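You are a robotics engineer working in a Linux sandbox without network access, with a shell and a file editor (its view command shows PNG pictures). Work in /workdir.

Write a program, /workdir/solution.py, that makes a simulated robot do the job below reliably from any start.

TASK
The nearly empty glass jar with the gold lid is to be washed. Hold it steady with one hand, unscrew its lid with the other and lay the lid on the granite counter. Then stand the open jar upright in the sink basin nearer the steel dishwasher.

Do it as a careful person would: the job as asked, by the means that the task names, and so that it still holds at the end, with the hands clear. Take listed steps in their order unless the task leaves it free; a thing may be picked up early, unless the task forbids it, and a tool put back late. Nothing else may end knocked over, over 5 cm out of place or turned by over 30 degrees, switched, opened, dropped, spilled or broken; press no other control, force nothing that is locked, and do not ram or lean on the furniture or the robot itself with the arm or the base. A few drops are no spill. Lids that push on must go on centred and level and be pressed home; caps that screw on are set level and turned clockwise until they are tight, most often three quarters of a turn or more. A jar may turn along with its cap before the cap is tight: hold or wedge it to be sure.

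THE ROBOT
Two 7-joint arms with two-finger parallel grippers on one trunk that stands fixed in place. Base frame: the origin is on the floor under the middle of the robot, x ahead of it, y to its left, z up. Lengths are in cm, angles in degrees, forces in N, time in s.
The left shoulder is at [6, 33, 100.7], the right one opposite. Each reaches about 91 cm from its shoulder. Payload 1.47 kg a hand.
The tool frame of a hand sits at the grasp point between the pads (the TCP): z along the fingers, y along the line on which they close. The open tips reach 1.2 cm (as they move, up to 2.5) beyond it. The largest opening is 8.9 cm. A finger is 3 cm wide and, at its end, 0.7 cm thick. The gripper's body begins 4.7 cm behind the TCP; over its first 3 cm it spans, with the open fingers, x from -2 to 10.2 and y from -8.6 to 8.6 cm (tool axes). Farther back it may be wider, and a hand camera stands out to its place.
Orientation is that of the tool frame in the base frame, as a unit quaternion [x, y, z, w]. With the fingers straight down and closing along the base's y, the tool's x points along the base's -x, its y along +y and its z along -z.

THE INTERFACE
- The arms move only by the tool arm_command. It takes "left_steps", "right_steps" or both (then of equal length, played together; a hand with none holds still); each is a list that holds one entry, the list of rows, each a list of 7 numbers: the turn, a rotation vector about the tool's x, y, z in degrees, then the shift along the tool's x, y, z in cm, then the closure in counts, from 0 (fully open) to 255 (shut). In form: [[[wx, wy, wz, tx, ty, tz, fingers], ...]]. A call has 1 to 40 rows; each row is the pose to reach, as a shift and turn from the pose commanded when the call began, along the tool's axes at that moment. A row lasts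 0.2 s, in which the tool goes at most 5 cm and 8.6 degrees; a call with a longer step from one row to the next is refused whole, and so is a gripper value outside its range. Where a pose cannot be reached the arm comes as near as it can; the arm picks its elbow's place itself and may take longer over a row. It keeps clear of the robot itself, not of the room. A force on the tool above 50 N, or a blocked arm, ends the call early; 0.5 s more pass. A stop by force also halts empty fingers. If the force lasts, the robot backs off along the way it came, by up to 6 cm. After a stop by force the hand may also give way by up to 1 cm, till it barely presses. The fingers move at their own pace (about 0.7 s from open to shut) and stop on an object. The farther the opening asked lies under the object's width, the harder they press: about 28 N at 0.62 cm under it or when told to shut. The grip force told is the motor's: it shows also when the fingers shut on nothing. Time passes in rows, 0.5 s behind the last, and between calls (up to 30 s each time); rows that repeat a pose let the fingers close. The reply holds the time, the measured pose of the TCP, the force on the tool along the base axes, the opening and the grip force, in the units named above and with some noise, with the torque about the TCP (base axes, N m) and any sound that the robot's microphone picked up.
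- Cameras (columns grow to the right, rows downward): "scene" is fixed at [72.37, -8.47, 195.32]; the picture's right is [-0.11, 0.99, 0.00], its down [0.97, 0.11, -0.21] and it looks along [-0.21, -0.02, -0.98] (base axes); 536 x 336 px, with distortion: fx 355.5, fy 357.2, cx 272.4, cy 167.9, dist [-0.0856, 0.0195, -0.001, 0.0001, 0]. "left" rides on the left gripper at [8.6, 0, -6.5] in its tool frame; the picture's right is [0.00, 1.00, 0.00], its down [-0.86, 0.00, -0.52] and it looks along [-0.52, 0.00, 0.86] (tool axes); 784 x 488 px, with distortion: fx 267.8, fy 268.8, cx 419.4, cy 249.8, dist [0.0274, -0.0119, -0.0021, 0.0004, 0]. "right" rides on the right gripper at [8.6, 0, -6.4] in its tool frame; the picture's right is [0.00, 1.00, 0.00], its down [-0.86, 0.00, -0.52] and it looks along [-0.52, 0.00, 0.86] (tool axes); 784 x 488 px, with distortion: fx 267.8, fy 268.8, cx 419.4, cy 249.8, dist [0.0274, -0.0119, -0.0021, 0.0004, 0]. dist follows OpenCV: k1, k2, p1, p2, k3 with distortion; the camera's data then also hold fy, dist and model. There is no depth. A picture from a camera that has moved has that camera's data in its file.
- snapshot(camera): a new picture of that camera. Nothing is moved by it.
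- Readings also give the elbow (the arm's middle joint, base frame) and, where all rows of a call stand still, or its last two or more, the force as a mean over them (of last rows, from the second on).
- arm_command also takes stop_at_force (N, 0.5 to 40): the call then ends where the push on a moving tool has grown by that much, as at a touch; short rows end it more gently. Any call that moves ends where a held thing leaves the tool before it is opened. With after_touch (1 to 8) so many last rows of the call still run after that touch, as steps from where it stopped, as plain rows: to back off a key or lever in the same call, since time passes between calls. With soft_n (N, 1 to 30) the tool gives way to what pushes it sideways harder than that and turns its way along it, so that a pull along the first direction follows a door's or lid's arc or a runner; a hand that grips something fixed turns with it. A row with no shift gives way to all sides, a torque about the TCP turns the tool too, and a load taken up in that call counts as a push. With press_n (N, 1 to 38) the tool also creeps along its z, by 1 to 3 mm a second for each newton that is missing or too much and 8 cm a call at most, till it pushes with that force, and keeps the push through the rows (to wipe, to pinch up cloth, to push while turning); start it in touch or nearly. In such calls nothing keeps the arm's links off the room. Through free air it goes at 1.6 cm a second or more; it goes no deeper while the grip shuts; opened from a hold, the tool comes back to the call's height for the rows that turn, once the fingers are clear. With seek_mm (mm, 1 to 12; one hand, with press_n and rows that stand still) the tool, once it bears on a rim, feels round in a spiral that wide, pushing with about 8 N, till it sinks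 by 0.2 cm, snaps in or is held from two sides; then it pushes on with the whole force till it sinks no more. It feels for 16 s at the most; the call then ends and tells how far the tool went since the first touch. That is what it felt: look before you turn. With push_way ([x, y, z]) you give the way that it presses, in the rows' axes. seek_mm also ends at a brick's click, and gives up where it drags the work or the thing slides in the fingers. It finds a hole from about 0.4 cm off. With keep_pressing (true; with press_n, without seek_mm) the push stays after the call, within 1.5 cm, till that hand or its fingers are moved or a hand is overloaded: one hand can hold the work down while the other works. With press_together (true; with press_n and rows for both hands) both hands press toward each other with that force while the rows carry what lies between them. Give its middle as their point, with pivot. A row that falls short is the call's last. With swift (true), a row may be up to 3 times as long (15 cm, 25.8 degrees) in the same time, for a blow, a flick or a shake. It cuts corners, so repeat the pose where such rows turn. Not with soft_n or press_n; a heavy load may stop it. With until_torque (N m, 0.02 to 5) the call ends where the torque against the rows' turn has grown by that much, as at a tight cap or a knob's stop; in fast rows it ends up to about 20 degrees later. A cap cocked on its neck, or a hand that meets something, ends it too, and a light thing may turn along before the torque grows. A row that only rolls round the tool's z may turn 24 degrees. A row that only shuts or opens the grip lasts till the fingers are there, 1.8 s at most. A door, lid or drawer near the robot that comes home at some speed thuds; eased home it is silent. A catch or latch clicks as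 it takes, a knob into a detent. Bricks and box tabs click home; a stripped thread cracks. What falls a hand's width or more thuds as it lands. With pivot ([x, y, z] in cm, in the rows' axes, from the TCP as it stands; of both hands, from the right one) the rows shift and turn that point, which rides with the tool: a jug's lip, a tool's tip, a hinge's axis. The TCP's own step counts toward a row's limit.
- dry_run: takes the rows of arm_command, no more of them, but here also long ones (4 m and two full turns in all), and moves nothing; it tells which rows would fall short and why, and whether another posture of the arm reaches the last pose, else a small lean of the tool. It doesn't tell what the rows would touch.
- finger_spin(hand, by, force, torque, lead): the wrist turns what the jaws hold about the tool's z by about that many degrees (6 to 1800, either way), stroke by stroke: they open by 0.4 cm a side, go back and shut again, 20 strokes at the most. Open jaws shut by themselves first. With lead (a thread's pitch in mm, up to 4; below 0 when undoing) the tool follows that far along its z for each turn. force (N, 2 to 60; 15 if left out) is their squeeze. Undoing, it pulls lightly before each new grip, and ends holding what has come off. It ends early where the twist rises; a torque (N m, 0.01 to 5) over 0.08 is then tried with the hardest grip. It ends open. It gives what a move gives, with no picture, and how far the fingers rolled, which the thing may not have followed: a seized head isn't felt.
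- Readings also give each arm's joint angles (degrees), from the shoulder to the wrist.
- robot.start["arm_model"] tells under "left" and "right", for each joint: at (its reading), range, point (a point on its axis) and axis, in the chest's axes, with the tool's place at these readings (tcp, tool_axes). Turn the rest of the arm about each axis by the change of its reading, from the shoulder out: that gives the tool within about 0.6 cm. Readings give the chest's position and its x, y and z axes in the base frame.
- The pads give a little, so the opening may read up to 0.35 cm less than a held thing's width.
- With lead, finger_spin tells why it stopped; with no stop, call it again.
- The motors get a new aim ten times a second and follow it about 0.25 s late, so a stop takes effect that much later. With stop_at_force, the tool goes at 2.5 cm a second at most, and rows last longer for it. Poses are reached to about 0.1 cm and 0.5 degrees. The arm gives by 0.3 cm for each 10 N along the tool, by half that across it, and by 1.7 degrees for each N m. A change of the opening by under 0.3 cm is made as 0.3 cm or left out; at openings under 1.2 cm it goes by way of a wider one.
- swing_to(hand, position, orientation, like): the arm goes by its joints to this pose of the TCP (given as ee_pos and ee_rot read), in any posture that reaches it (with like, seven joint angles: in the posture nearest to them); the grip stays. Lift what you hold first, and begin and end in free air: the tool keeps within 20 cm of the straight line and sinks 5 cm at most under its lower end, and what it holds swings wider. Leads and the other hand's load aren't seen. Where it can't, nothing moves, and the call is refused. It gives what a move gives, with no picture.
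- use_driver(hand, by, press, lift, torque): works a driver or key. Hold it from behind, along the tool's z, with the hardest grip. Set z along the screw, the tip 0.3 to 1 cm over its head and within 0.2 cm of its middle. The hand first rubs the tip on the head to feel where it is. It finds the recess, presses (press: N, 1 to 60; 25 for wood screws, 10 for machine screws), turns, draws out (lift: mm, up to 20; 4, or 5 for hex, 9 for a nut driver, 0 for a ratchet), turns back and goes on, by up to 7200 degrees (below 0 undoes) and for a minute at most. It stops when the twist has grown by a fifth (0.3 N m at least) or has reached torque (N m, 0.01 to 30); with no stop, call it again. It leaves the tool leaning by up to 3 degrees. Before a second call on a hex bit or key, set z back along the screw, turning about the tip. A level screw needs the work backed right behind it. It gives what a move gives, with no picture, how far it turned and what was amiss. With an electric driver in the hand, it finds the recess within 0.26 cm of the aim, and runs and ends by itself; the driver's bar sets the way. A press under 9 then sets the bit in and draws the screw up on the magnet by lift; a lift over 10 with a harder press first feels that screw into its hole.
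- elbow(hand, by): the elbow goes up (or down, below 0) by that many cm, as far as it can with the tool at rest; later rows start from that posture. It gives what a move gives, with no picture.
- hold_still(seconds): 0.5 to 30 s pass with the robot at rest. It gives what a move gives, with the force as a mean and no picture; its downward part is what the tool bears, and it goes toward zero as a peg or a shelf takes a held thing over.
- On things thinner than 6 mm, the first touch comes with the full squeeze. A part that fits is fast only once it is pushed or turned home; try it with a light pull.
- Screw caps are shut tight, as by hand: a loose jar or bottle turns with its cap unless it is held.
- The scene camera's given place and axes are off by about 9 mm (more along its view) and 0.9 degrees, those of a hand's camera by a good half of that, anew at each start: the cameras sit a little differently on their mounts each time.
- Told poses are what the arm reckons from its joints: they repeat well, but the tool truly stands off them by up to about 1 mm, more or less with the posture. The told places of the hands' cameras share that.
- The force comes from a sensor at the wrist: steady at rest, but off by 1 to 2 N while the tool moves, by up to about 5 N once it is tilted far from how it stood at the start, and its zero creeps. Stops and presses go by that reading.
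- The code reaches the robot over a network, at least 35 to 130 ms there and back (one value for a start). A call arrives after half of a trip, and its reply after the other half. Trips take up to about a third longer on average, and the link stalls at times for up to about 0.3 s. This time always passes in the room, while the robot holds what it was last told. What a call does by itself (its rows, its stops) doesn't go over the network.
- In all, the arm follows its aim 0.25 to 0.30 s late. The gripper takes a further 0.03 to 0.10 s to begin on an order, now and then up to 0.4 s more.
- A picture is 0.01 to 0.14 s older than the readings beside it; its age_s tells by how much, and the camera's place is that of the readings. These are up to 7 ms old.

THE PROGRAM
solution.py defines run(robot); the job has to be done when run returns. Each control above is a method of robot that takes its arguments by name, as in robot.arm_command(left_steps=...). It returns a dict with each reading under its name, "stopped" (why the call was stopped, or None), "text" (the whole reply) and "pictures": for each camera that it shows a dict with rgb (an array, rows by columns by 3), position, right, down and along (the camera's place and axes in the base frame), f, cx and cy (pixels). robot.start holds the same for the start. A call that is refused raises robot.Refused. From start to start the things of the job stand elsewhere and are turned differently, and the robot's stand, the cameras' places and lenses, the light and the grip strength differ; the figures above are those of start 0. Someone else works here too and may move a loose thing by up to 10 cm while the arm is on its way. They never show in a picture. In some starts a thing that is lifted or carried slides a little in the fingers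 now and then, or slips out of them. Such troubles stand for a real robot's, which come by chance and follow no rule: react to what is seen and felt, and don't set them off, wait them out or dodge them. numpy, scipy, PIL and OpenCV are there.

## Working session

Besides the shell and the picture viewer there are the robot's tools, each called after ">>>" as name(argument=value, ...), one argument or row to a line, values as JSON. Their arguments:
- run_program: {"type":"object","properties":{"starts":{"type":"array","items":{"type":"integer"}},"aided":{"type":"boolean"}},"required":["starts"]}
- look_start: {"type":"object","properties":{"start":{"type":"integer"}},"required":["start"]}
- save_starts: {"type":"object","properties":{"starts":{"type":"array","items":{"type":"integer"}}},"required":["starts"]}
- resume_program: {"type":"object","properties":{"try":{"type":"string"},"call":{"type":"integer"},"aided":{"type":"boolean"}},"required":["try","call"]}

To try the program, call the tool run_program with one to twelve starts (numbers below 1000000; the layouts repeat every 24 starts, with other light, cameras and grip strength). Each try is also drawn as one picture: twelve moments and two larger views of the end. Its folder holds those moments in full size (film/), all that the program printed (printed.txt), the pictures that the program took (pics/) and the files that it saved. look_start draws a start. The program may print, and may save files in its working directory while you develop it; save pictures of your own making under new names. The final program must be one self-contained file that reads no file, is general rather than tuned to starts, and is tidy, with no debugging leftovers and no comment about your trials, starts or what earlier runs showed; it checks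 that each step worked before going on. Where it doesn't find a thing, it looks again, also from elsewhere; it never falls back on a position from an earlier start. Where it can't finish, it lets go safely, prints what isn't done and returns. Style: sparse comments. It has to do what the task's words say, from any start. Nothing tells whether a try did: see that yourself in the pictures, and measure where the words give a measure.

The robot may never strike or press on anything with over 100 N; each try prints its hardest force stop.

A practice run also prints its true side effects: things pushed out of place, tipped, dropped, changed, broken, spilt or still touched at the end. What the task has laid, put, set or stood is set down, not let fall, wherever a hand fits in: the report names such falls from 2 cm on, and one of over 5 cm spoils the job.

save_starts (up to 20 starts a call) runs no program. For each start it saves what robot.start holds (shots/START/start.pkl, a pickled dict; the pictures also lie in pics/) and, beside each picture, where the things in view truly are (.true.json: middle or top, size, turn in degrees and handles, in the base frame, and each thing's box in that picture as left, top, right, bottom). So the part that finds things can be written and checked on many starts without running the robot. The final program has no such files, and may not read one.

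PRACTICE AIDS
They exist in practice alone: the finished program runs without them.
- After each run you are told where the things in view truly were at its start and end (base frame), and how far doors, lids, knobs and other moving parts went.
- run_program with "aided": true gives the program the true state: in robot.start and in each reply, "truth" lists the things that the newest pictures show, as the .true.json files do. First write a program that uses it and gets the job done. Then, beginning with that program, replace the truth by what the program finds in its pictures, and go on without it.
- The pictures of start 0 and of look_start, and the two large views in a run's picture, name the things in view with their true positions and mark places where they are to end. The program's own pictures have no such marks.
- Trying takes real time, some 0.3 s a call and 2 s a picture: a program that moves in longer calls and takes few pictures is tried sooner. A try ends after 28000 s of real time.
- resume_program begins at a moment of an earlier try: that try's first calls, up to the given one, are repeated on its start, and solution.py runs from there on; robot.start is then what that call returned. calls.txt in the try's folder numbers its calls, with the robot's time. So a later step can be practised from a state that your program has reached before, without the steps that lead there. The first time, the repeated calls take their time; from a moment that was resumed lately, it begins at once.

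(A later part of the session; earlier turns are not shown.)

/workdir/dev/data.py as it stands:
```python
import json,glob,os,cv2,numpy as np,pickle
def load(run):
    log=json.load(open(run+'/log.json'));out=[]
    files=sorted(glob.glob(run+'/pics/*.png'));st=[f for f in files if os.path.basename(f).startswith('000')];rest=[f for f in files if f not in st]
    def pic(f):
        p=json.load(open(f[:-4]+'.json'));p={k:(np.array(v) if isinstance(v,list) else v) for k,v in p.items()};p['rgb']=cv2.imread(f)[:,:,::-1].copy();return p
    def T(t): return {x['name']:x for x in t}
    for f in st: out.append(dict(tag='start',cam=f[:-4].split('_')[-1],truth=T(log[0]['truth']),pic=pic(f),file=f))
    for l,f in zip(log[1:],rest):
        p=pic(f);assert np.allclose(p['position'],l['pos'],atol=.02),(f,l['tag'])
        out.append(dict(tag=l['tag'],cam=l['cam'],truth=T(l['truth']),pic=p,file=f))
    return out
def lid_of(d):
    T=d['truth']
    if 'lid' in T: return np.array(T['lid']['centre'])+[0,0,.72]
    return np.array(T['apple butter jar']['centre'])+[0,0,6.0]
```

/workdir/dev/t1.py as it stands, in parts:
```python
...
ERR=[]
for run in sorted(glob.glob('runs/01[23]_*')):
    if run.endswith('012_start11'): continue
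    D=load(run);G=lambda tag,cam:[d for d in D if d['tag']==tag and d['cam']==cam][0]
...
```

```bash
cd /workdir; cat > dev/core.py <<'E'
"""Unscrews the gold-lidded jar, lays its lid on the counter and stands the jar in the sink.

The right hand brings the jar to a spot that both arms reach, the left holds it while the right
takes the lid off, and the left carries it to the basin. Lengths are in cm, angles in degrees.
"""
import itertools

import cv2
import numpy as np
from scipy import ndimage
from scipy.optimize import least_squares
from scipy.spatial.transform import Rotation

UP = np.array([0.0, 0.0, 1.0])
SHOULDER = np.array([6.0, 33.0, 100.7])
OPEN, AJAR, SHUT = 0, 40, 255

USUAL_COUNTER_HEIGHT = 90.0
JAR_HEIGHT, JAR_WIDTH = 11.6, 7.1
LID_HEIGHT, LID_RADIUS = 1.5, 3.05
RING_HEIGHT, RING_RADIUS = 10.0, 2.9
GRIP_HEIGHT = 8.0

# Places to look at the counter from: position, heading, pitch.
LOOKOUTS = {"right": [((56, -30, 117), 65, 55), ((52, -28, 116), 0, 35)],
            "left": [((56, 6, 117), -45, 45), ((52, 18, 119), -10, 40)]}
LOOKOUT_SHIFTS = np.array([[0, 0, 0], [7, -12, 2], [7, 10, 3]])


class Trouble(Exception):
    """A step that cannot be finished."""


def frame(heading, pitch):
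    """The tool pointing along heading and pitch below level, its camera on top."""
    return Rotation.from_euler("ZYZ", [heading, 90 + pitch, 180], degrees=True)


def bearing(origin, point):
    return np.degrees(np.arctan2(point[1] - origin[1], point[0] - origin[0]))


def distance(a, b):
    return np.linalg.norm((a - b)[..., :2], axis=-1)


def at_height(point, z):
    return np.array([point[0], point[1], z])


# ---------------------------------------------------------------- seeing

class View:
    """A picture with its camera; fix is the mount's error (cm, radians) in the camera's axes."""

    def __init__(self, camera, picture, fix=np.zeros(6)):
        self.camera, self.picture = camera, picture
        told = np.array([picture[axis] for axis in ("right", "down", "along")], float)
        self.origin = np.array(picture["position"]) + fix[:3] @ told
        self.axes = Rotation.from_rotvec(fix[3:]).as_matrix() @ told

    def fixed(self, fixes):
        return View(self.camera, self.picture, fixes[self.camera])

    def project(self, points):
        local = (points - self.origin) @ self.axes.T
        depth = np.maximum(local[..., 2], 1e-3)
        x, y = local[..., 0] / depth, local[..., 1] / depth
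        lens = self.picture
        k1, k2, p1, p2, k3 = lens.get("dist", np.zeros(5))
        r2 = x * x + y * y
        gain = 1 + r2 * (k1 + r2 * (k2 + r2 * k3))
        u = (x * gain + 2 * p1 * x * y + p2 * (r2 + 2 * x * x)) * lens["f"] + lens["cx"]
        v = (y * gain + p1 * (r2 + 2 * y * y) + 2 * p2 * x * y) * lens.get("fy", lens["f"]) + lens["cy"]
        return np.where((r2 < 3.6)[..., None], np.stack([u, v], -1), -1e3).astype(np.float32)

    def sample(self, points):
        """Colours (0 to 1) at a 2-D array of points, and which of these lie in the picture."""
        rgb, pixels = self.picture["rgb"], self.project(points)
        seen = ((pixels >= 0) & (pixels <= [rgb.shape[1] - 1, rgb.shape[0] - 1])).all(-1)
        return cv2.remap(rgb, pixels, None, cv2.INTER_LINEAR).astype(np.float32) / 255, seen

    def land(self, rays, z):
        """Where rays, given in the camera's axes, meet the height z."""
        rays = rays @ self.axes
        return (self.origin + rays * (z - self.origin[2]) / rays[:, 2:])[:, :2]


def grid(box, z, step):
    x, y = np.meshgrid(np.arange(box[0], box[1], step), np.arange(box[2], box[3], step), indexing="ij")
    return np.stack([x, y, np.full(x.shape, z)], -1)


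def around(point, reach):
    return point[0] - reach, point[0] + reach, point[1] - reach, point[1] + reach


def peak(scores):
    return np.unravel_index(scores.argmax(), scores.shape)


def largest(mask):
    labels, _ = ndimage.label(mask)
    return labels == 1 + np.bincount(labels.ravel(), minlength=2)[1:].argmax()


def band_mean(values, inner, outer, step):
    """The mean over a circular band round each cell."""
    n = int(outer / step) + 1
    radius = np.hypot(*np.mgrid[-n:n + 1, -n:n + 1]) * step
    kernel = ((radius >= inner) & (radius <= outer)).astype(np.float32)
    return cv2.filter2D(values.astype(np.float32), -1, kernel / kernel.sum())


def ramp(values, low, high):
    return np.clip((values - low) / (high - low), 0, 1)


def hsv(colours):
    return np.moveaxis(cv2.cvtColor(colours, cv2.COLOR_RGB2HSV), -1, 0)


def goldness(colours):
    hue, saturation, value = hsv(colours)
    rich = ramp(saturation, 0.55, 0.8) * ramp(hue, 20, 27) * ramp(value, 0.08, 0.16)
    glaring = ramp(saturation, 0.12, 0.3) * ramp(hue, 38, 44) * ramp(colours[..., 1], 0.72, 0.85)
    return np.maximum(rich, glaring) * ramp(hue, 75, 65)


def redness(colours):
    hue, saturation, _ = hsv(colours)
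    return ramp(np.minimum(hue, 360 - hue), 24, 17) * ramp(saturation, 0.35, 0.55)


def granite(views, plane, step):
    """Where any view shows speckled stone."""
    stone = np.zeros(plane.shape[:2], bool)
    for view in views:
        colours, seen = view.sample(plane)
        shade = np.log(colours.mean(-1) + 0.04)
        speckle = ndimage.gaussian_filter(shade, 0.15 / step) - ndimage.median_filter(shade, int(1.8 / step) | 1)
        stone |= seen & (band_mean(np.abs(speckle) > 0.08, 0, 1.2, step) > 0.33)
    return stone


def enamel(views, plane, step):
    """Where any view shows something smooth and pale."""
    white = np.zeros(plane.shape[:2], bool)
    for view in views:
        colours, seen = view.sample(plane)
        _, saturation, value = hsv(colours)
        pale = seen & (saturation < 0.36) & (value > 0.5 * np.percentile(view.picture["rgb"].max(-1), 95) / 255)
        white |= ndimage.binary_opening(pale, np.ones((int(2 / step),) * 2))
    return white


def match_speckle(views, box, z):
    """Pairs of views with the rays under which both see the same specks of granite."""
    step = 0.15
    plane, sift, features = grid(box, z, step), cv2.SIFT_create(2500), []
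    for view in views:
        colours, seen = view.sample(plane)
        grey = (colours.mean(-1) * 255).astype(np.uint8)
        keys = sift.detect(grey, ndimage.binary_erosion(seen, iterations=8).astype(np.uint8))
        keys = [cv2.KeyPoint(*key.pt, key.size, 0, octave=key.octave) for key in {k.pt: k for k in keys}.values()]
        if len(keys) >= 20:
            keys, words = sift.compute(grey, keys)
            places = plane[0, 0] + step * np.array([[key.pt[1] - 0.25, key.pt[0] - 0.25, 0] for key in keys])
            features.append((view, places, words))
    pairs = []
    for (one, places, words), (other, others_places, others_words) in itertools.combinations(features, 2):
        good = [best for best, second in cv2.BFMatcher().knnMatch(words, others_words, k=2)
                if best.distance < 0.75 * second.distance]
        a, b = places[[m.queryIdx for m in good]], others_places[[m.trainIdx for m in good]]
        keep = np.flatnonzero(distance(a, b) < 8)[:250]
        if len(keep) >= 12:
            pairs.append((one, (a[keep] - one.origin) @ one.axes.T, other, (b[keep] - other.origin) @ other.axes.T))
    return pairs


def calibrate(views):
    """The counter's height and the hand cameras' fixes that make the views agree, or None."""
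    pairs = match_speckle(views, (52, 100, -62, -6), USUAL_COUNTER_HEIGHT)
    if not pairs:
        return None
    spread = np.array([0.35] * 3 + [0.006] * 3)

    def fixes(x):
        return {"left": x[1:7] * spread, "right": x[7:] * spread}

    def gaps(x):
        return np.concatenate([one.fixed(fixes(x)).land(a, x[0]) - other.fixed(fixes(x)).land(b, x[0])
                               for one, a, other, b in pairs])

    x = np.r_[USUAL_COUNTER_HEIGHT, np.zeros(12)]
    for tolerance in (1.0, 0.3, 0.1):
        x = least_squares(lambda x: np.r_[gaps(x).ravel(), 0.15 * tolerance ** 0.5 * x[1:]],
                          x, loss="cauchy", f_scale=tolerance).x
    return (x[0], fixes(x)) if (np.linalg.norm(gaps(x), axis=1) < 0.25).sum() > 100 else None


def find_edge(views, counter):
    """The x of the counter's front edge."""
    plane = grid((30, 80, -70, 30), counter, 0.25)
    stone = largest(ndimage.binary_opening(granite(views, plane, 0.25), np.ones((16, 16))))
    columns = stone.any(0)
    return np.median(plane[stone.argmax(0)[columns], 0, 0]) if columns.sum() > 100 else None


def find_sink(views, edge, counter):
    """The sink's outline: front x, right y, left y."""
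    plane = grid((edge, edge + 40, -90, 100), counter + 1, 0.5)
    white = largest(enamel(views, plane, 0.5))
    rows, columns = white[white.any(1)], white.any(0)
    if white.sum() < 3000:
        return None
    ys = plane[0, :, 1]
    return (np.median(plane[white.argmax(0)[columns], 0, 0]),
            np.median(ys[rows.argmax(1)]), np.median(ys[::-1][rows[:, ::-1].argmax(1)]))


def find_dishwasher(views, edge, counter):
    """The y of the wide grey panel among the wooden fronts."""
    z, y = np.mgrid[-60:-20, -120:120]
    fronts = np.stack([np.full(z.shape, edge + 2.5), y, counter + z], -1)
    for view in views:
        colours, seen = view.sample(fronts)
        _, saturation, value = hsv(colours)
        lit = seen & (value > 0.15)
        if view.origin[0] < edge - 15 and lit.any():
            steel = largest(lit & (saturation < np.percentile(saturation[lit], 75) - 0.17))
            if steel.sum() > 1000:
                return y[steel].mean()
    return None


def find_drain(views, box, counter):
    """The point where the views agree on a dark disc in a pale floor."""
    best, drain = 0.4 * len(views), None
    for z in counter - np.arange(8, 30, 0.5):
        plane, total = grid(box, z, 0.5), 0
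        for view in views:
            colours, seen = view.sample(plane)
            shade = colours.mean(-1)
            total += seen * ramp(band_mean(shade, 0, 4, 0.5) / (band_mean(shade, 4.5, 7, 0.5) + 1e-3), 1, 0)
        if total.max() > best:
            best, drain = total.max(), plane[peak(total)]
    return drain


def fit_lid(view, guess):
    """Fits the far side of the lid's top edge: the share of it that fits, and the middle."""
    middle = guess.copy()
    angles = np.radians(np.arange(0, 360, 5))
    spokes = np.c_[np.cos(angles), np.sin(angles), 0 * angles]
    spokes = spokes[spokes @ (middle - view.origin) / (view.origin[2] - middle[2]) > -0.06]
    for reach in (1.5, 0.9):
        radii = LID_RADIUS + np.arange(-reach, reach, 0.04)
        colours, seen = view.sample(middle + spokes[:, None] * radii[:, None])
        fall = -ndimage.gaussian_filter1d(goldness(colours), 3, axis=1, order=1)
        clear = seen.all(1) & (fall.max(1) > 0.025)
        if clear.sum() < 12:
            return 0, middle
        rim = (middle + spokes * radii[fall.argmax(1), None])[clear, :2]
        middle[:2] = least_squares(lambda c: distance(rim, c) - LID_RADIUS, middle[:2], loss="cauchy", f_scale=0.1).x
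    return (np.abs(distance(rim, middle[:2]) - LID_RADIUS) < 0.25).sum() / len(spokes), middle


def find_lid(views, box, top):
    """The middle of a level gold disc of the lid's size at the height top, or None."""
    step = 0.25
    plane, scores = grid(box, top, step), []
    for view in views:
        colours, seen = view.sample(plane)
        gold = goldness(colours)
        inside = band_mean(gold, 0, LID_RADIUS - 0.3, step)
        scores.append(seen * ramp(inside - band_mean(gold, LID_RADIUS + 0.4, LID_RADIUS + 1.4, step), 0.2, 1))
    total = sum(scores)
    for _ in range(3):
        cell = peak(total)
        fits = [fit_lid(view, plane[cell]) for view, score in zip(views, scores) if score[cell] > 0.15]
        good = [middle for share, middle in fits if share > 0.6]
        if good:
            return np.median(good, axis=0)
        total[distance(plane, plane[cell]) < 4] = 0
    return None


def find_open_jar(view, box, floor):
    """The foot of the upright open jar, known by the gold ring at its neck over its red residue."""
    step = 0.1
    plane = grid(box, floor, step)
    gold = goldness(view.sample(plane + UP * RING_HEIGHT)[0])
    inside, ring, outside = (band_mean(gold, r - 0.15, r + 0.15, step) for r in RING_RADIUS + np.array([-0.7, 0, 0.7]))
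    residue = band_mean(redness(view.sample(plane + UP)[0]), 0, 2.6, step)
    scores = (ring - (inside + outside) / 2) * ramp(residue, 0.05, 0.25)
    return plane[peak(scores)] if scores.max() > 0.25 else None


# ---------------------------------------------------------------- moving

class Arm:
    def __init__(self, robot, side, readings):
        self.robot, self.side, self.readings = robot, side, readings
        self.sign = 1 if side == "right" else -1
        self.shoulder = SHOULDER * [1, -self.sign, 1]
        self.closure = OPEN
        self.fix = np.zeros(6)
        self.aim = self.measured()

    def measured(self):
        return np.array(self.readings[f"{self.side}_ee_pos"]), Rotation.from_quat(self.readings[f"{self.side}_ee_rot"])

    @property
    def position(self):
        return self.measured()[0]

    @property
    def opening(self):
        return self.readings[f"{self.side}_opening"]

    @property
    def loaded(self):
        return self.closure == SHUT and self.opening > 1

    def holds(self, width):
        return self.loaded and abs(self.opening - width) < 0.35

    def look(self):
        return View(self.side, self.robot.snapshot(camera=self.side)["pictures"][self.side], self.fix)

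    def facing(self, point, back, up, pitch):
        """A pose that points from the shoulder's side at point, back from it and up over it."""
        heading = bearing(self.shoulder, point)
        return point - back * frame(heading, 0).apply(UP) + up * UP, frame(heading, pitch)

    def play(self, steps, goal, **guards):
        rows = [[*map(float, step), self.closure] for step in steps]
        reply = self.robot.arm_command(**{f"{self.side}_steps": [rows]}, **guards)
        self.readings.update(reply)
        arrived = not reply["stopped"] and np.linalg.norm(self.position - goal[0]) < 1
        self.aim = goal if arrived else self.measured()
        return arrived

    def move(self, position, turn=None, step=3.5, **guards):
        """Goes in a straight line and tells whether it got there."""
        origin, start = self.aim
        turn = start if turn is None else turn
        twist, shift = (start.inv() * turn).as_rotvec(degrees=True), start.inv().apply(position - origin)
        count = min(int(max(np.linalg.norm(twist) / 8.1, np.linalg.norm(shift) / step)) + 1, 39)
        shares = np.minimum(np.arange(1, count + (1 if guards else 2)) / count, 1)
        return self.play(np.outer(shares, np.r_[twist, shift]), (position, turn), **guards)

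    def go(self, position, turn=None, step=3.5):
        if not self.move(position, turn, step):
            raise Trouble(f"the {self.side} hand could not get to {np.round(position)}")

    def rise(self, z):
        if self.aim[0][2] < z - 0.5:
            self.go(at_height(self.aim[0], z))

    def swing(self, position, turn):
        """Goes by the joints into an elbow-up posture; only for use high over the counter."""
        heading, ahead = bearing(self.shoulder, position), turn.apply(UP)
        pitch = np.degrees(np.arcsin(np.clip(-ahead[2], -1, 1)))
        roll = (frame(heading, pitch).inv() * turn).as_rotvec(degrees=True)[2]
        like = np.array([self.sign * heading, 25, 0, 100, 0, pitch - 15, self.sign * roll])
        self.readings.update(self.robot.swing_to(hand=self.side, position=position.tolist(),
                                                 orientation=turn.as_quat().tolist(), like=like.tolist()))
        if np.linalg.norm(self.position - position) > 1.5:
            self.aim = self.measured()
            raise Trouble(f"the {self.side} hand could not swing to {np.round(position)}")
        self.aim = position, turn

    def fingers(self, closure):
        self.closure = closure
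        self.play([np.zeros(6)], self.aim)

    def grasp(self, width):
        self.fingers(SHUT)
        if not self.holds(width):
            self.release()
        return self.loaded

    def release(self, closure=OPEN):
        for _ in range(3):
            self.fingers(closure)
            if self.opening > 7.35:
                return
        raise Trouble(f"the {self.side} fingers do not open")

    def carry(self, position, turn=None):
        """Moves in short legs and halts as soon as the load leaves its place in the fingers."""
        (origin, start), width = self.aim, self.opening
        twist = np.zeros(3) if turn is None else (start.inv() * turn).as_rotvec()
        legs = int(np.linalg.norm(position - origin) / 6) + 1
        for share in np.arange(1, legs + 1) / legs:
            arrived = self.move(origin + (position - origin) * share, start * Rotation.from_rotvec(twist * share), 2)
            if not (arrived and self.holds(width)):
                return False
        return True

    def set_down(self, lowest):
        """Lowers the load until two gentle stops agree, then opens; tells whether it was set down."""
        last = np.inf
        while self.loaded and last - self.position[2] > 0.3:
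            last = self.position[2]
            if self.move(at_height(self.aim[0], lowest), step=0.25, stop_at_force=4):
                break
        borne = self.loaded and self.position[2] > lowest + 0.2
        self.release()
        return borne


# ---------------------------------------------------------------- the job

class Job:
    def __init__(self, robot):
        readings = dict(robot.start)
        self.left, self.right = Arm(robot, "left", readings), Arm(robot, "right", readings)
        self.start_views = [View(side, robot.start["pictures"][side]) for side in LOOKOUTS]
        self.views = []
        self.counter = USUAL_COUNTER_HEIGHT
        self.edge = self.sink = self.basin = self.work = self.goal = self.jar = None

    def look_around(self, arm, shift):
        views = []
        for position, heading, pitch in LOOKOUTS[arm.side]:
            arm.go(position + shift, frame(heading, pitch))
            views.append(arm.look())
        return views

    def park(self):
        position, heading, pitch = LOOKOUTS["left"][-1]
        self.left.go(np.array(position, float), frame(heading, pitch))

    def watch(self):
        """Puts the right camera where it sees the work spot and the counter beside it."""
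        self.right.rise(self.counter + 17)
        self.right.go(self.work + [-2, -16, 21], frame(25, 60))

    def survey(self):
        for arm in (self.right, self.left):
            position, heading, pitch = LOOKOUTS[arm.side][0]
            arm.swing(np.array(position, float), frame(heading, pitch))
            self.views += self.look_around(arm, LOOKOUT_SHIFTS[0])
        for shift in LOOKOUT_SHIFTS[1:]:
            if self.map_kitchen():
                return
            self.views += self.look_around(self.right, shift) + self.look_around(self.left, shift)
            self.left.go(np.array([38.0, 15, 116]), frame(-45, 85))
            self.start_views.append(self.left.look())
            self.park()
        if not self.map_kitchen():
            raise Trouble("the counter, the sink and the dishwasher were not all found")

    def map_kitchen(self):
        found = calibrate(self.start_views + self.views)
        if found is None:
            return False
        self.counter, fixes = found
        self.left.fix, self.right.fix = fixes["left"], fixes["right"]
        self.views = [view.fixed(fixes) for view in self.views]
        self.edge = find_edge(self.views, self.counter)
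        if self.edge is None:
            return False
        self.sink = find_sink(self.views, self.edge, self.counter)
        dishwasher = find_dishwasher(self.start_views, self.edge, self.counter)
        if self.sink is None or dishwasher is None:
            return False
        front, right, left = self.sink
        divider = (right + left) / 2
        self.basin = (front + 5, front + 48) + ((right, divider) if dishwasher < divider else (divider, left))
        drain = find_drain(self.views, self.basin, self.counter)
        if drain is None:
            return False
        # The drain would swallow the jar's foot, and things hang over the divider.
        self.goal = drain + [-6, 8 * np.sign(drain[1] - divider), 0]
        self.work = np.array([self.edge + 7.5, right - 9, self.counter])
        return True

    def closed_jar_in(self, views, box):
        lid = find_lid(views, box, self.counter + JAR_HEIGHT)
        return None if lid is None else at_height(lid, self.counter)

    def search(self, views=()):
        """Finds the closed jar anywhere on the counter, in the views given or in new ones."""
        box = (self.edge - 3, self.edge + 52, -85, self.sink[1] + 4)
        self.jar = self.closed_jar_in(views, box) if views else None
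        for shift in LOOKOUT_SHIFTS:
            if self.jar is None:
                self.right.rise(self.counter + 17)
                self.jar = self.closed_jar_in(self.look_around(self.right, shift), box)
        if self.jar is None:
            raise Trouble("no upright jar with a gold lid is to be seen")

    def jar_stays(self):
        """Looks at the closed jar again and tells whether it still stands where it was."""
        before, self.jar = self.jar, self.closed_jar_in([self.right.look()], around(self.jar, 15))
        if self.jar is None:
            self.search()
            return False
        return distance(self.jar, before) < 1

    def hold_jar(self):
        self.search(self.views)
        for _ in range(10):
            if distance(self.jar, self.work) > 1.5:
                self.fetch()
            elif self.steady():
                return
        raise Trouble("the jar could not be got hold of")

    def fetch(self):
        """Brings the jar to the work spot with the right hand."""
        arm = self.right
        for back, up in ((10, 16), (7, 11.5)):
            arm.go(*arm.facing(self.jar, back, up, 28))
            if not self.jar_stays():
                arm.rise(self.counter + 16)
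                return
        arm.go(*arm.facing(self.jar, 0.5, GRIP_HEIGHT, 28), step=1.5)
        if arm.grasp(JAR_WIDTH):
            if arm.carry(arm.aim[0] + UP * 1.5):
                arm.carry(*arm.facing(self.work, 0.5, GRIP_HEIGHT + 1.5, 28))
            arm.set_down(self.counter + GRIP_HEIGHT - 1)
            self.jar = at_height(arm.facing(arm.position, -0.5, 0, 0)[0], self.counter)
        arm.go(arm.facing(arm.aim[0], 7, 1, 0)[0], step=2)
        arm.rise(self.counter + 16)

    def steady(self):
        """Takes the jar from the side with the left hand while the right camera watches."""
        arm, way_back = self.left, []
        self.watch()
        for back, up, pitch, step in ((11, 15, 25, 3.5), (8, 6.5, 3, 3), (0.5, 6.5, 3, 1.5)):
            if not self.jar_stays():
                break
            way_back.append(arm.aim)
            arm.go(*arm.facing(self.jar, back, up, pitch), step=step)
        else:
            if arm.grasp(JAR_WIDTH):
                return True
        for pose in reversed(way_back):
            arm.go(*pose, step=2.5)
        return False

    def take_lid_off(self):
        laid = False
        for _ in range(6):
            self.watch()
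            view = self.right.look()
            jar = self.closed_jar_in([view], around(self.jar, 7))
            if jar is not None:
                self.jar = jar
                taken = self.unscrew()
            else:
                lid = self.loose_lid(view)
                if laid or distance(lid, self.jar) < 11 or lid[1] > self.jar[1] - 5:
                    return
                taken = self.pick_up(lid)
            laid = taken and self.lay_lid(view)
        raise Trouble("the lid did not come off and stay on the counter")

    def unscrew(self):
        """Turns the lid anticlockwise stroke by stroke until it lifts off."""
        arm = self.right
        heading = bearing(self.left.shoulder, self.jar)
        start, end = frame(heading - 40, 90), frame(heading + 40, 90)
        seat = self.jar + UP * (JAR_HEIGHT + 0.4)
        arm.go(seat + UP * 10, start)
        arm.go(seat + UP * 3.5)
        if not arm.move(seat, step=0.5, stop_at_force=8):
            return False
        for stroke in range(1, 9):
            if not self.left.holds(JAR_WIDTH):
                raise Trouble("the left hand has lost the jar")
            if not arm.grasp(2 * LID_RADIUS):
                return False
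            if stroke <= 4:
                seat = seat + UP * 0.07
            arm.go(seat, end)
            if stroke >= 4:
                if arm.move(seat + UP * 3, step=0.25, stop_at_force=5) and arm.holds(2 * LID_RADIUS):
                    return True
                if not arm.holds(2 * LID_RADIUS):
                    arm.release()
                    return False
                arm.move(seat, step=0.25, stop_at_force=8)
            arm.release(AJAR)
            arm.go(seat, start)
        arm.release()
        return False

    def loose_lid(self, view):
        """Finds the lid lying on the counter."""
        box, top = (self.edge, self.edge + 45, self.jar[1] - 40, self.sink[1]), self.counter + LID_HEIGHT
        lid = find_lid([view], box, top)
        for shift in LOOKOUT_SHIFTS:
            if lid is None:
                lid = find_lid(self.look_around(self.right, shift), box, top)
        if lid is None:
            raise Trouble("the lid is neither on the jar nor to be seen on the counter")
        return lid

    def pick_up(self, lid):
        arm = self.right
        arm.go(lid + UP * 16, frame(np.clip(bearing(self.jar, lid), -85, -5), 90))
        arm.go(lid + UP * 4)
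        arm.move(lid + UP * 0.8, step=0.25, stop_at_force=5)
        return arm.grasp(2 * LID_RADIUS) and arm.carry(arm.aim[0] + UP * 2)

    def lay_lid(self, view):
        """Lays the held lid on bare granite, clear of the jar and of the edge."""
        arm = self.right
        plane = grid((self.edge, self.edge + 26, self.jar[1] - 32, self.jar[1]), self.counter, 0.25)
        room = ndimage.distance_transform_edt(np.pad(granite(self.views + [view], plane, 0.25), 1))[1:-1, 1:-1] * 0.25
        fit = np.minimum(room, 6) * 5 - distance(plane, self.jar + [6, -14, 0])
        spot = plane[peak(np.where(plane[..., 1] < self.jar[1] - 13.5, fit, -np.inf))]
        if arm.carry(at_height(spot, arm.aim[0][2])):
            arm.carry(spot + UP * (LID_HEIGHT + 2.5))
        return arm.set_down(self.counter + 0.5)

    def stand_in_sink(self):
        arm = self.left
        arm.release()
        arm.go(*arm.facing(self.jar, 1.5, 9, 10), step=1)
        arm.go(*arm.facing(self.jar, 1, 11, 62), step=1)
        for _ in range(6):
            self.jar = self.open_jar()
            if self.jar[2] < self.counter - 1:
                return
            if self.take_from_above():
                self.carry_to_sink()
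        raise Trouble("the jar could not be carried to the sink")

    def open_jar(self):
        """Finds the open jar standing on the counter or in the basin."""
        arm, near = self.left, self.jar
        for back, up, pitch in ((2, 14, 62), (8, 20, 45), (14, 22, 35)):
            arm.go(*arm.facing(at_height(near, self.counter), back, up, pitch), step=2.5)
            view = arm.look()
            for box, floor in ((around(near, 14), self.counter), (self.basin, self.goal[2])):
                jar = find_open_jar(view, box, floor)
                if jar is not None:
                    return jar
        raise Trouble("the open jar is not to be seen standing upright")

    def take_from_above(self):
        arm = self.left
        arm.go(*arm.facing(self.jar, 0.8, 13.5, 62))
        arm.move(*arm.facing(self.jar, 0.3, GRIP_HEIGHT, 62), step=0.5, stop_at_force=6)
        return arm.position[2] < self.counter + GRIP_HEIGHT + 1.5 and arm.grasp(JAR_WIDTH)

    def carry_to_sink(self):
        """Carries the jar over the rim and sets it down; if it slips over the counter, sets it down there."""
        arm, above = self.left, at_height(self.goal, self.counter)
        there = arm.carry(arm.aim[0] + UP * 3) and arm.carry(*arm.facing(above, 0.3, GRIP_HEIGHT + 3, 62))
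        margin = 4
        if not there and arm.loaded and arm.position[1] > self.sink[1] - JAR_WIDTH / 2:
            # Caught by its neck with no counter left under it, the jar goes on, hanging lower.
            there = arm.carry(arm.aim[0] + UP * 3) and arm.carry(*arm.facing(above, 0.3, GRIP_HEIGHT + 6, 62))
            margin = 8
        if there:
            arm.carry(*arm.facing(self.goal, 0.3, GRIP_HEIGHT + margin, 62))
        arm.set_down((self.goal[2] if there else self.counter) + GRIP_HEIGHT - 3)
        self.jar = arm.position

    def let_go(self):
        for arm in (self.right, self.left):
            try:
                arm.set_down(self.counter - 12)
                arm.rise(self.counter + 16)
            except (Trouble, arm.robot.Refused) as trouble:
                print(f"The {arm.side} hand is not clear: {trouble}.")


def run(robot):
    job = Job(robot)
    steps = [(job.survey, "find the counter and the sink"),
             (job.hold_jar, "hold the jar"),
             (job.take_lid_off, "unscrew its lid and lay it on the counter"),
             (job.stand_in_sink, "stand the open jar in the basin nearer the dishwasher")]
    for index, (step, _) in enumerate(steps):
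        try:
            step()
        except (Trouble, robot.Refused) as trouble:
            job.let_go()
            print(f"Stopped: {trouble}. Not done: {'; '.join(name for _, name in steps[index:])}.")
            return
    print("Done: the lid lies on the counter and the open jar stands in the basin.")
E
cat > dev/t5.py <<'E'
import sys,time;sys.path.insert(0,'dev')
from data import *;from core import *
import base
np.set_printoptions(precision=2,suppress=True,linewidth=220)
print((frame(30,40).inv()*base.frame(30,40)).magnitude(),(frame(-85,90).inv()*base.frame(-85,90)).magnitude())
for run in sorted(glob.glob('runs/014_*')):
    D=load(run);G=lambda tag,cam:[d for d in D if d['tag']==tag and d['cam']==cam][0]
    t=time.time()
    st=[View(c,G('start',c)['pic']) for c in('right','left')];vs=[View(c,G(t_,c)['pic']) for t_,c in [('B','right'),('A','right'),('S2','left'),('S','left')]]
    z,fx=calibrate(st+vs);vs=[v.fixed(fx) for v in vs];t1=time.time()-t
    ys=G('S','left')['truth']['disposer sink']['top'][1];j=np.array(G('S','left')['truth']['apple butter jar']['centre'])
    e=find_edge(vs,z);s=find_sink(vs,e,z);dw=find_dishwasher(st,e,z)
    dr=find_drain(vs,(s[0]+5,s[0]+48,s[1],(s[1]+s[2])/2),z)
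    lid=find_lid(vs,(e-3,e+52,-85,s[1]+4),z+11.6)
    print(run[9:],'z %.2f'%z,'edge',e,'sink',np.array(s)-[0,ys,ys],'dw %.0f'%(dw-ys),'drain',dr-[81.7,ys,74.5],'lid',(lid-j)[:2],'%.1f %.1f'%(t1,time.time()-t))
E
python3 dev/t5.py
```

```text
2.540999830491574e-16 6.123233995736766e-17
start24 z 91.41 edge 49.0 sink [ 56.5 -22.5  62. ] dw -64 drain [ 0.3   0.5  -0.59] lid [-0.03  0.02] 0.8 1.5
start25 z 91.68 edge 48.75 sink [ 56.75 -23.    60.5 ] dw -62 drain [0.05 0.   0.18] lid [-0.12 -0.02] 0.8 1.5
start26 z 91.36 edge 49.25 sink [ 56.25 -23.    15.5 ] dw -61 drain [-2.95 -4.    5.36] lid [ 0.11 -0.05] 0.8 1.4
start27 z 91.13 edge 49.0 sink [ 56.5 -23.   61. ] dw -63 drain [ 0.3   0.   -0.87] lid [-0.17 -0.14] 0.9 1.5
start28 z 91.43 edge 50.5 sink [ 56.5 -22.5  61. ] dw -65 drain [-0.2   0.    0.43] lid [ 0.19 -0.06] 0.7 1.4
start29 z 91.41 edge 49.75 sink [ 56.75 -22.5   59.5 ] dw -61 drain [ 0.05  0.5  -0.09] lid [-0.15  0.06] 0.9 1.5
start30 z 91.56 edge 49.5 sink [ 56.5 -23.   61. ] dw -66 drain [ 0.3   0.   -0.44] lid [-0.22 -0.11] 0.8 1.4
start31 z 91.31 edge 49.5 sink [ 56.5 -23.   56. ] dw -63 drain [-0.2  -0.5   0.31] lid [ 0.08 -0.01] 0.8 1.5
start32 z 91.48 edge 49.75 sink [ 56.25 -23.    57.5 ] dw -61 drain [ 0.05  0.   -0.02] lid [-0.11  0.06] 0.8 1.4
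start33 z 91.49 edge 49.75 sink [ 56.25 -23.    61.  ] dw -63 drain [ 0.05  0.   -0.01] lid [0.02 0.04] 0.9 1.6
start34 z 91.41 edge 49.75 sink [ 56.25 -23.    57.  ] dw -64 drain [ 0.05  0.   -0.09] lid [ 0.03 -0.05] 0.7 1.4
start35 z 91.23 edge 49.0 sink [ 56.5 -23.   58.5] dw -63 drain [ 0.3   0.   -0.77] lid [-0.07 -0.14] 0.8 1.5
```

```bash
cd /workdir; cat > dev/t6.py <<'E'
import sys,time;sys.path.insert(0,'dev')
from data import *;from core import *
rows=[]
for run in ['runs/014_start26','runs/014_start27','runs/014_start29']:
    D=load(run);G=lambda tag,cam:[d for d in D if d['tag']==tag and d['cam']==cam][0]
    st=[View(c,G('start',c)['pic']) for c in('right','left')];vs=[View(c,G(t_,c)['pic']) for t_,c in [('B','right'),('A','right'),('S2','left'),('S','left')]]
    z,fx=calibrate(st+vs);vs=[v.fixed(fx) for v in vs];row=[]
    pl=grid((40,100,-70,90),z+1,.5)
    for v in vs[1:]:
        im=v.sample(pl)[0].copy();e=enamel([v],pl,.5);im2=im.copy();im2[e]=im[e]*.6+[0,0,.4];row.append(np.vstack([im,im2]))
    rows.append(np.hstack(row))
    h,s,val=hsv(vs[3].sample(pl)[0]);m=(pl[...,0]>58)&(pl[...,0]<61)&(pl[...,1]>0)&(pl[...,1]<60);print(np.percentile(s[m],[10,50,90]),np.percentile(val[m],[10,50,90]))
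cv2.imwrite('dev/m.png',cv2.resize((np.vstack(rows)[:,:,::-1]*255).astype('u1'),None,fx=1.6,fy=1.6))
E
python3 dev/t6.py
```

```text
[0.10648654 0.14893614 0.3482727 ] [0.60392159 0.73333335 0.80235295]
[0.03688524 0.05982905 0.13473131] [0.80000001 0.9254902  0.94509804]
[0.02662136 0.06818181 0.11220673] [0.74509805 0.85490197 0.89803922]
```

View /workdir/dev/m.png

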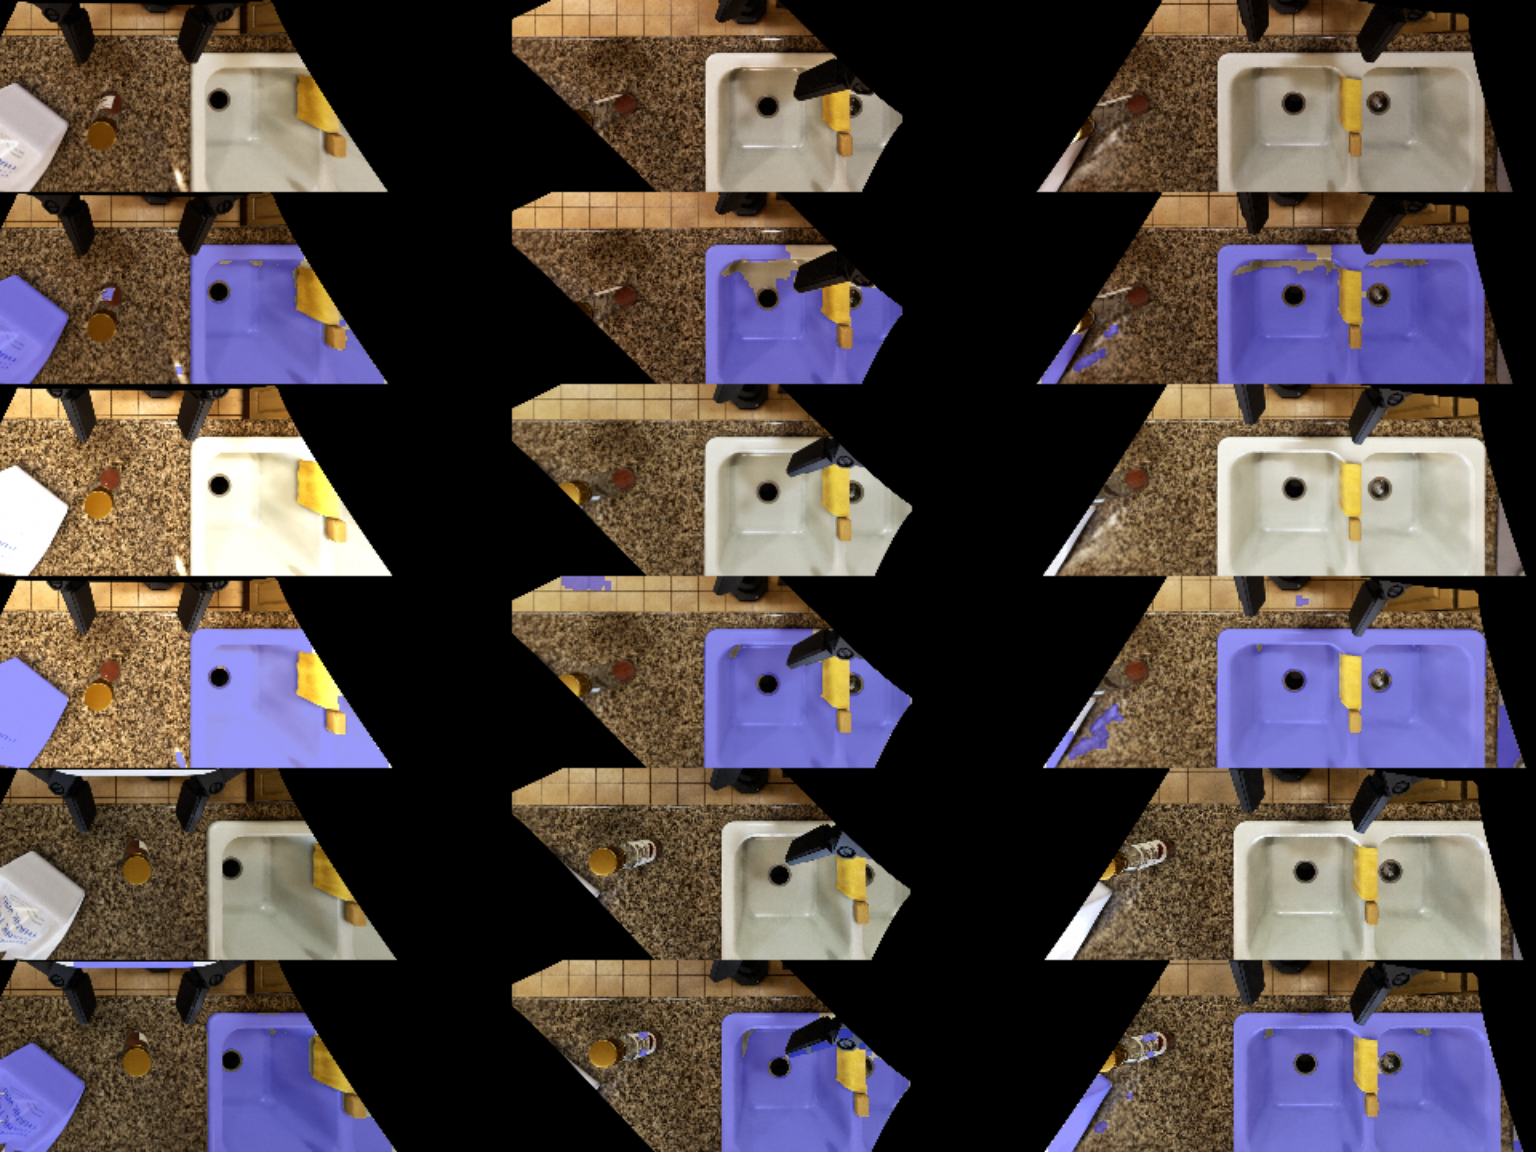

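```bash
cd /workdir; python3 - <<'E'
s=open('dev/core.py').read()
s=s.replace('''    plane = grid((edge, edge + 40, -90, 100), counter + 1, 0.5)
    white = largest(enamel(views, plane, 0.5))
    rows, columns = white[white.any(1)], white.any(0)
    if white.sum() < 3000:
        return None
''','''    plane = grid((edge, edge + 50, -90, 110), counter + 1, 0.5)
    white = largest(ndimage.binary_closing(enamel(views, plane, 0.5), np.ones((1, 21))))
    rows, columns = white[white.any(1)], white.any(0)
    if white.sum() < 9000:
        return None
''')
s=s.replace('''    return np.median(plane[stone.argmax(0)[columns], 0, 0]) if columns.sum() > 100 else None''','''    return np.median(plane[stone.argmax(0)[columns], 0, 0]) + SPECKLE_REACH if columns.sum() > 100 else None''')
s=s.replace("band_mean(np.abs(speckle) > 0.08, 0, 1.2, step)","band_mean(np.abs(speckle) > 0.08, 0, SPECKLE_REACH, step)")
s=s.replace("GRIP_HEIGHT = 8.0\n","GRIP_HEIGHT = 8.0\nSPECKLE_REACH = 1.2\n")
s=s.replace("seat = self.jar + UP * (JAR_HEIGHT + 0.4)","seat = self.jar + UP * (JAR_HEIGHT + 0.55)")
open('dev/core.py','w').write(s)
E
cat > dev/t7.py <<'E'
import sys,time;sys.path.insert(0,'dev')
from data import *
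src=open('dev/core.py').read()
src=src.replace("    return drain\n","    DBG['drain']=best/len(views);return drain\n")
src=src.replace("        good = [middle for share","        DBG.setdefault('fits',[]).append([round(f[0],2) for f in fits])\n        good = [middle for share")
src=src.replace("    return plane[peak(scores)] if","    DBG['ring']=scores.max()\n    return plane[peak(scores)] if")
DBG={};exec(src)
np.set_printoptions(precision=2,suppress=True,linewidth=220)
for run in sorted(glob.glob('runs/014_*')):
    D=load(run);G=lambda tag,cam:[d for d in D if d['tag']==tag and d['cam']==cam][0]
    st=[View(c,G('start',c)['pic']) for c in('right','left')];vs=[View(c,G(t_,c)['pic']) for t_,c in [('B','right'),('A','right'),('S2','left'),('S','left')]]
    z,fx=calibrate(st+vs);vs=[v.fixed(fx) for v in vs]
    ys=G('S','left')['truth']['disposer sink']['top'][1];j=np.array(G('S','left')['truth']['apple butter jar']['centre'])
    e=find_edge(vs,z);s=find_sink(vs,e,z)
    dr=find_drain(vs,(s[0]+5,s[0]+48,s[1],(s[1]+s[2])/2),z);DBG['fits']=[]
    lid=find_lid(vs,(e-3,e+52,-85,s[1]+4),z+11.6);f1=DBG['fits'];DBG['fits']=[]
    fp=[find_lid(vs,b,z+11.6) for b in((e-3,e+52,-85,j[1]-7),(j[0]+7,e+52,-85,s[1]+4))]+[find_lid(vs,(e,e+45,-70,s[1]),z+1.5)]
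    print(run[9:],'edge',e,'sink',np.array(s)-[0,ys,ys],'drain',dr-[81.7,ys,74.5],'%.2f'%DBG['drain'],f1,'false',fp,[x for x in DBG['fits'] if x])
for run in sorted(glob.glob('runs/01[23]_*')):
    if run.endswith('012_start11'): continue
    D=load(run);G=lambda tag,cam,i=0:[d for d in D if d['tag']==tag and d['cam']==cam][i]
    z,fx=calibrate([View(c,G(t_,c)['pic']) for t_,c in [('start','right'),('B','right'),('A','right'),('start','left'),('L1','left')]]);out=[]
    for t_,c,i in [('C1','right',0),('watch','right',0),('held','right',0),('watch','right',-1)]:
        d=G(t_,c,i);v=View(c,d['pic'],fx[c]);l=lid_of(d);DBG['fits']=[]
        f=find_lid([v],around(l,15),l[2]+z-91.5);out.append((None if f is None else round(distance(f,l),2),DBG['fits']))
    j=np.array(d['truth']['apple butter jar']['centre']);DBG['fits']=[]
    out.append(('nolid',find_lid([v],around(j,7),z+11.6),[x for x in DBG['fits'] if x]))
    for t_,c,i in [('watch','right',-1),('top','left',0),('end','left',0)]:
        d=G(t_,c,i);v=View(c,d['pic'],fx[c]);j=np.array(d['truth']['apple butter jar']['centre'])
        f=find_open_jar(v,around(j,14),j[2]-5.6+z-91.5);a=DBG['ring'];find_open_jar(v,around(j,14),z if j[2]<90 else z-17);out.append((None if f is None else round(distance(f,j),2),round(a,2),round(DBG['ring'],2)))
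    print(run[9:],str(out).replace('np.float64','').replace('np.float32',''))
E
python3 dev/t7.py | sed 's/np.float64//g'
```

```text
start24 edge 50.2 sink [ 56.2 -22.5  70.5] drain [ 0.    0.5  -0.59] 0.97 [[(0.91), (0.79), (0.87)]] false [None, None, array([ 62.6 , -41.  ,  92.91])] [[(0.46)], [(0.44)], [(0.46)], [(0.24), 0], [(0.48), (0.38)], [(0.62)]]
start25 edge 49.95 sink [ 56.45 -23.    60.5 ] drain [ 0.25  0.   -0.32] 0.97 [[(0.85), (0.82), (0.76), (0.84)]] false [None, None, array([ 75.15, -39.31,  93.18])] [[(0.39)], [(0.47)], [(0.39)], [(0.69)]]
start26 edge 50.45 sink [ 56.45 -23.    61.  ] drain [-0.25  0.   -0.14] 0.98 [[(0.89), (0.92)]] false [None, None, None] [[(0.36)], [(0.44)], [(0.33)], [(0.45), (0.45)], [0], [(0.19)]]
start27 edge 50.2 sink [ 56.7 -23.   61.5] drain [ 0.    0.   -0.37] 0.97 [[(0.89), (0.89)]] false [None, None, array([ 78.32, -40.51,  92.63])] [[(0.28)], [(0.57)], [(0.41)], [(0.36)], [(0.59)], [(0.39), 0], [0], [(0.5), (0.61)]]
start28 edge 51.7 sink [ 56.7 -22.5  61. ] drain [ 0.    0.   -0.07] 0.98 [[(0.79), (0.71), (0.57), (0.92)]] false [None, None, None] [[(0.35)], [(0.27)], [(0.46), (0.53)], [(0.41)]]
start29 edge 50.95 sink [ 56.45 -22.5   61.  ] drain [-0.25  0.    0.41] 0.98 [[(0.95), (0.87), (0.78)]] false [None, None, None] [[(0.24)], [(0.54), 0], [(0.6), (0.42)], [(0.5)]]
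start30 edge 50.7 sink [ 56.7 -23.   61. ] drain [0.   0.   0.06] 0.97 [[(0.89), (0.84)]] false [None, None, None] [[(0.42)], [(0.42)], [(0.22)], [0], [(0.22)], [(0.37), 0]]
start31 edge 50.7 sink [ 56.7 -23.   57.5] drain [ 0.    0.   -0.19] 0.98 [[(0.83), (0.87), (0.79), 0]] false [None, None, None] [[(0.41)], [(0.41)], [(0.41)], [(0.38)], [(0.33)], [(0.43), 0], [(0.54)]]
start32 edge 50.95 sink [ 56.45 -23.    59.  ] drain [-0.25  0.   -0.02] 0.98 [[(0.95), (0.68)]] false [None, None, None] [[(0.22)], [(0.46)], [(0.35)], [(0.53), (0.5)], [0], [(0.58)]]
start33 edge 50.95 sink [ 56.45 -23.    61.  ] drain [-0.25  0.   -0.01] 0.98 [[(0.68), (0.63), (0.73), (0.86)]] false [None, None, None] [[(0.36)], [(0.47)], [(0.36)], [(0.38), (0.32)], [(0.59)], [(0.49), 0]]
start34 edge 50.95 sink [ 56.45 -23.    58.5 ] drain [ 0.25  0.   -0.09] 0.97 [[(0.85), (0.95), (0.97), (0.57)]] false [None, None, None] [[(0.46)], [(0.51)], [(0.38)], [0], [(0.5), (0.39)], [(0.27)]]
start35 edge 50.2 sink [ 56.7 -23.   60.5] drain [ 0.5   0.   -0.77] 0.97 [[(0.49), (0.89), (0.95), (0.89)]] false [None, None, None] [[0], [0, 0], [0]]
start1 [((0.05), [[(0.97)]]), ((0.15), [[(0.95)]]), ((0.12), [[(0.97)]]), ((0.3), [[(0.8)]]), ('nolid', None, []), ((0.2), (0.74), (0.21)), ((0.0), (0.64), (0.21)), ((0.1), (0.55), (0.03))]
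start12 [((0.2), [[(0.84)]]), ((0.17), [[(0.95)]]), ((0.12), [[(1.0)]]), ((0.23), [[(0.88)]]), ('nolid', None, []), ((0.3), (0.74), (0.21)), ((0.0), (0.65), (0.21)), ((0.1), (0.52), (0.04))]
start2 [((0.17), [[(0.82)]]), ((0.29), [[(1.0)]]), ((0.16), [[(1.0)]]), ((0.19), [[(0.8)]]), ('nolid', None, []), ((0.22), (0.72), (0.23)), ((0.14), (0.57), (0.21)), ((0.1), (0.59), (0.03))]
start21 [((0.11), [[(0.82)]]), ((0.15), [[(0.95)]]), ((0.12), [[(0.97)]]), ((0.13), [[(0.68)]]), ('nolid', None, []), ((0.32), (0.67), (0.23)), ((0.1), (0.61), (0.21)), ((0.14), (0.48), (0.04))]
start5 [((0.1), [[(0.89)]]), ((0.29), [[(0.95)]]), ((0.23), [[(0.97)]]), ((0.26), [[(0.71)]]), ('nolid', None, []), ((0.32), (0.73), (0.25)), ((0.1), (0.63), (0.21)), ((0.28), (0.42), (0.05))]
start10 [((0.05), [[(0.87)]]), ((0.3), [[(0.97)]]), ((0.27), [[(0.97)]]), ((0.2), [[(0.77)]]), ('nolid', array([ 58.88, -16.04, 103.18]), [[(0.26)], [(0.92)]]), ((0.4), (0.53), (0.21)), ((0.14), (0.52), (0.19)), ((0.14), (0.47), (0.04))]
start11 [((0.39), [[(0.92)]]), ((0.29), [[(0.95)]]), ((0.16), [[(1.0)]]), ((0.24), [[(0.86)]]), ('nolid', None, [[(0.34)], [(0.39)], [(0.39)]]), ((0.36), (0.59), (0.21)), ((0.0), (0.51), (0.22)), ((0.1), (0.56), (0.2))]
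start3 [((0.03), [[(0.92)]]), ((0.23), [[(1.0)]]), ((0.24), [[(1.0)]]), ((0.19), [[(0.87)]]), ('nolid', None, [[(0.39)], [(0.39)]]), ((0.4), (0.6), (0.32)), ((0.1), (0.59), (0.21)), ((0.0), (0.46), (0.04))]
start4 [((0.26), [[(0.95)]]), ((0.34), [[(1.0)]]), ((0.24), [[(1.0)]]), ((0.23), [[(0.74)]]), ('nolid', array([ 59.87, -22.1 , 103.13]), [[(0.74)]]), (None, (0.02), (0.06)), ((0.51), (0.31), (0.16)), (None, (0.12), (0.15))]
start6 [((0.05), [[(0.95)]]), ((0.28), [[(0.95)]]), ((0.19), [[(0.95)]]), ((0.31), [[(0.76)]]), ('nolid', array([ 58.61, -20.83, 103.22]), [[(0.29)], [(0.97)]]), ((0.1), (0.57), (0.19)), ((0.14), (0.64), (0.19)), ((0.0), (0.73), (0.06))]
start7 [((0.15), [[(0.89)]]), ((0.15), [[(1.0)]]), ((0.1), [[(1.0)]]), ((0.25), [[(0.77)]]), ('nolid', array([ 58.86, -16.11, 102.9 ]), [[(0.37)], [(0.89)]]), ((0.22), (0.61), (0.23)), ((0.1), (0.69), (0.2)), ((0.14), (0.45), (0.04))]
start8 [((0.07), [[(0.71)]]), ((0.2), [[(0.82)]]), ((0.1), [[(0.97)]]), ((0.29), [[(0.83)]]), ('nolid', None, [[(0.24)], [(0.24)]]), ((0.2), (0.64), (0.27)), ((0.1), (0.54), (0.21)), ((0.1), (0.71), (0.02))]
start9 [((0.21), [[(0.92)]]), ((0.38), [[(1.0)]]), ((0.27), [[(1.0)]]), ((0.27), [[(0.67)]]), ('nolid', array([ 58.8 , -21.3 , 103.02]), [[(0.36)], [(0.87)]]), ((0.5), (0.55), (0.21)), ((0.1), (0.5), (0.2)), ((0.2), (0.61), (0.04))]
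```

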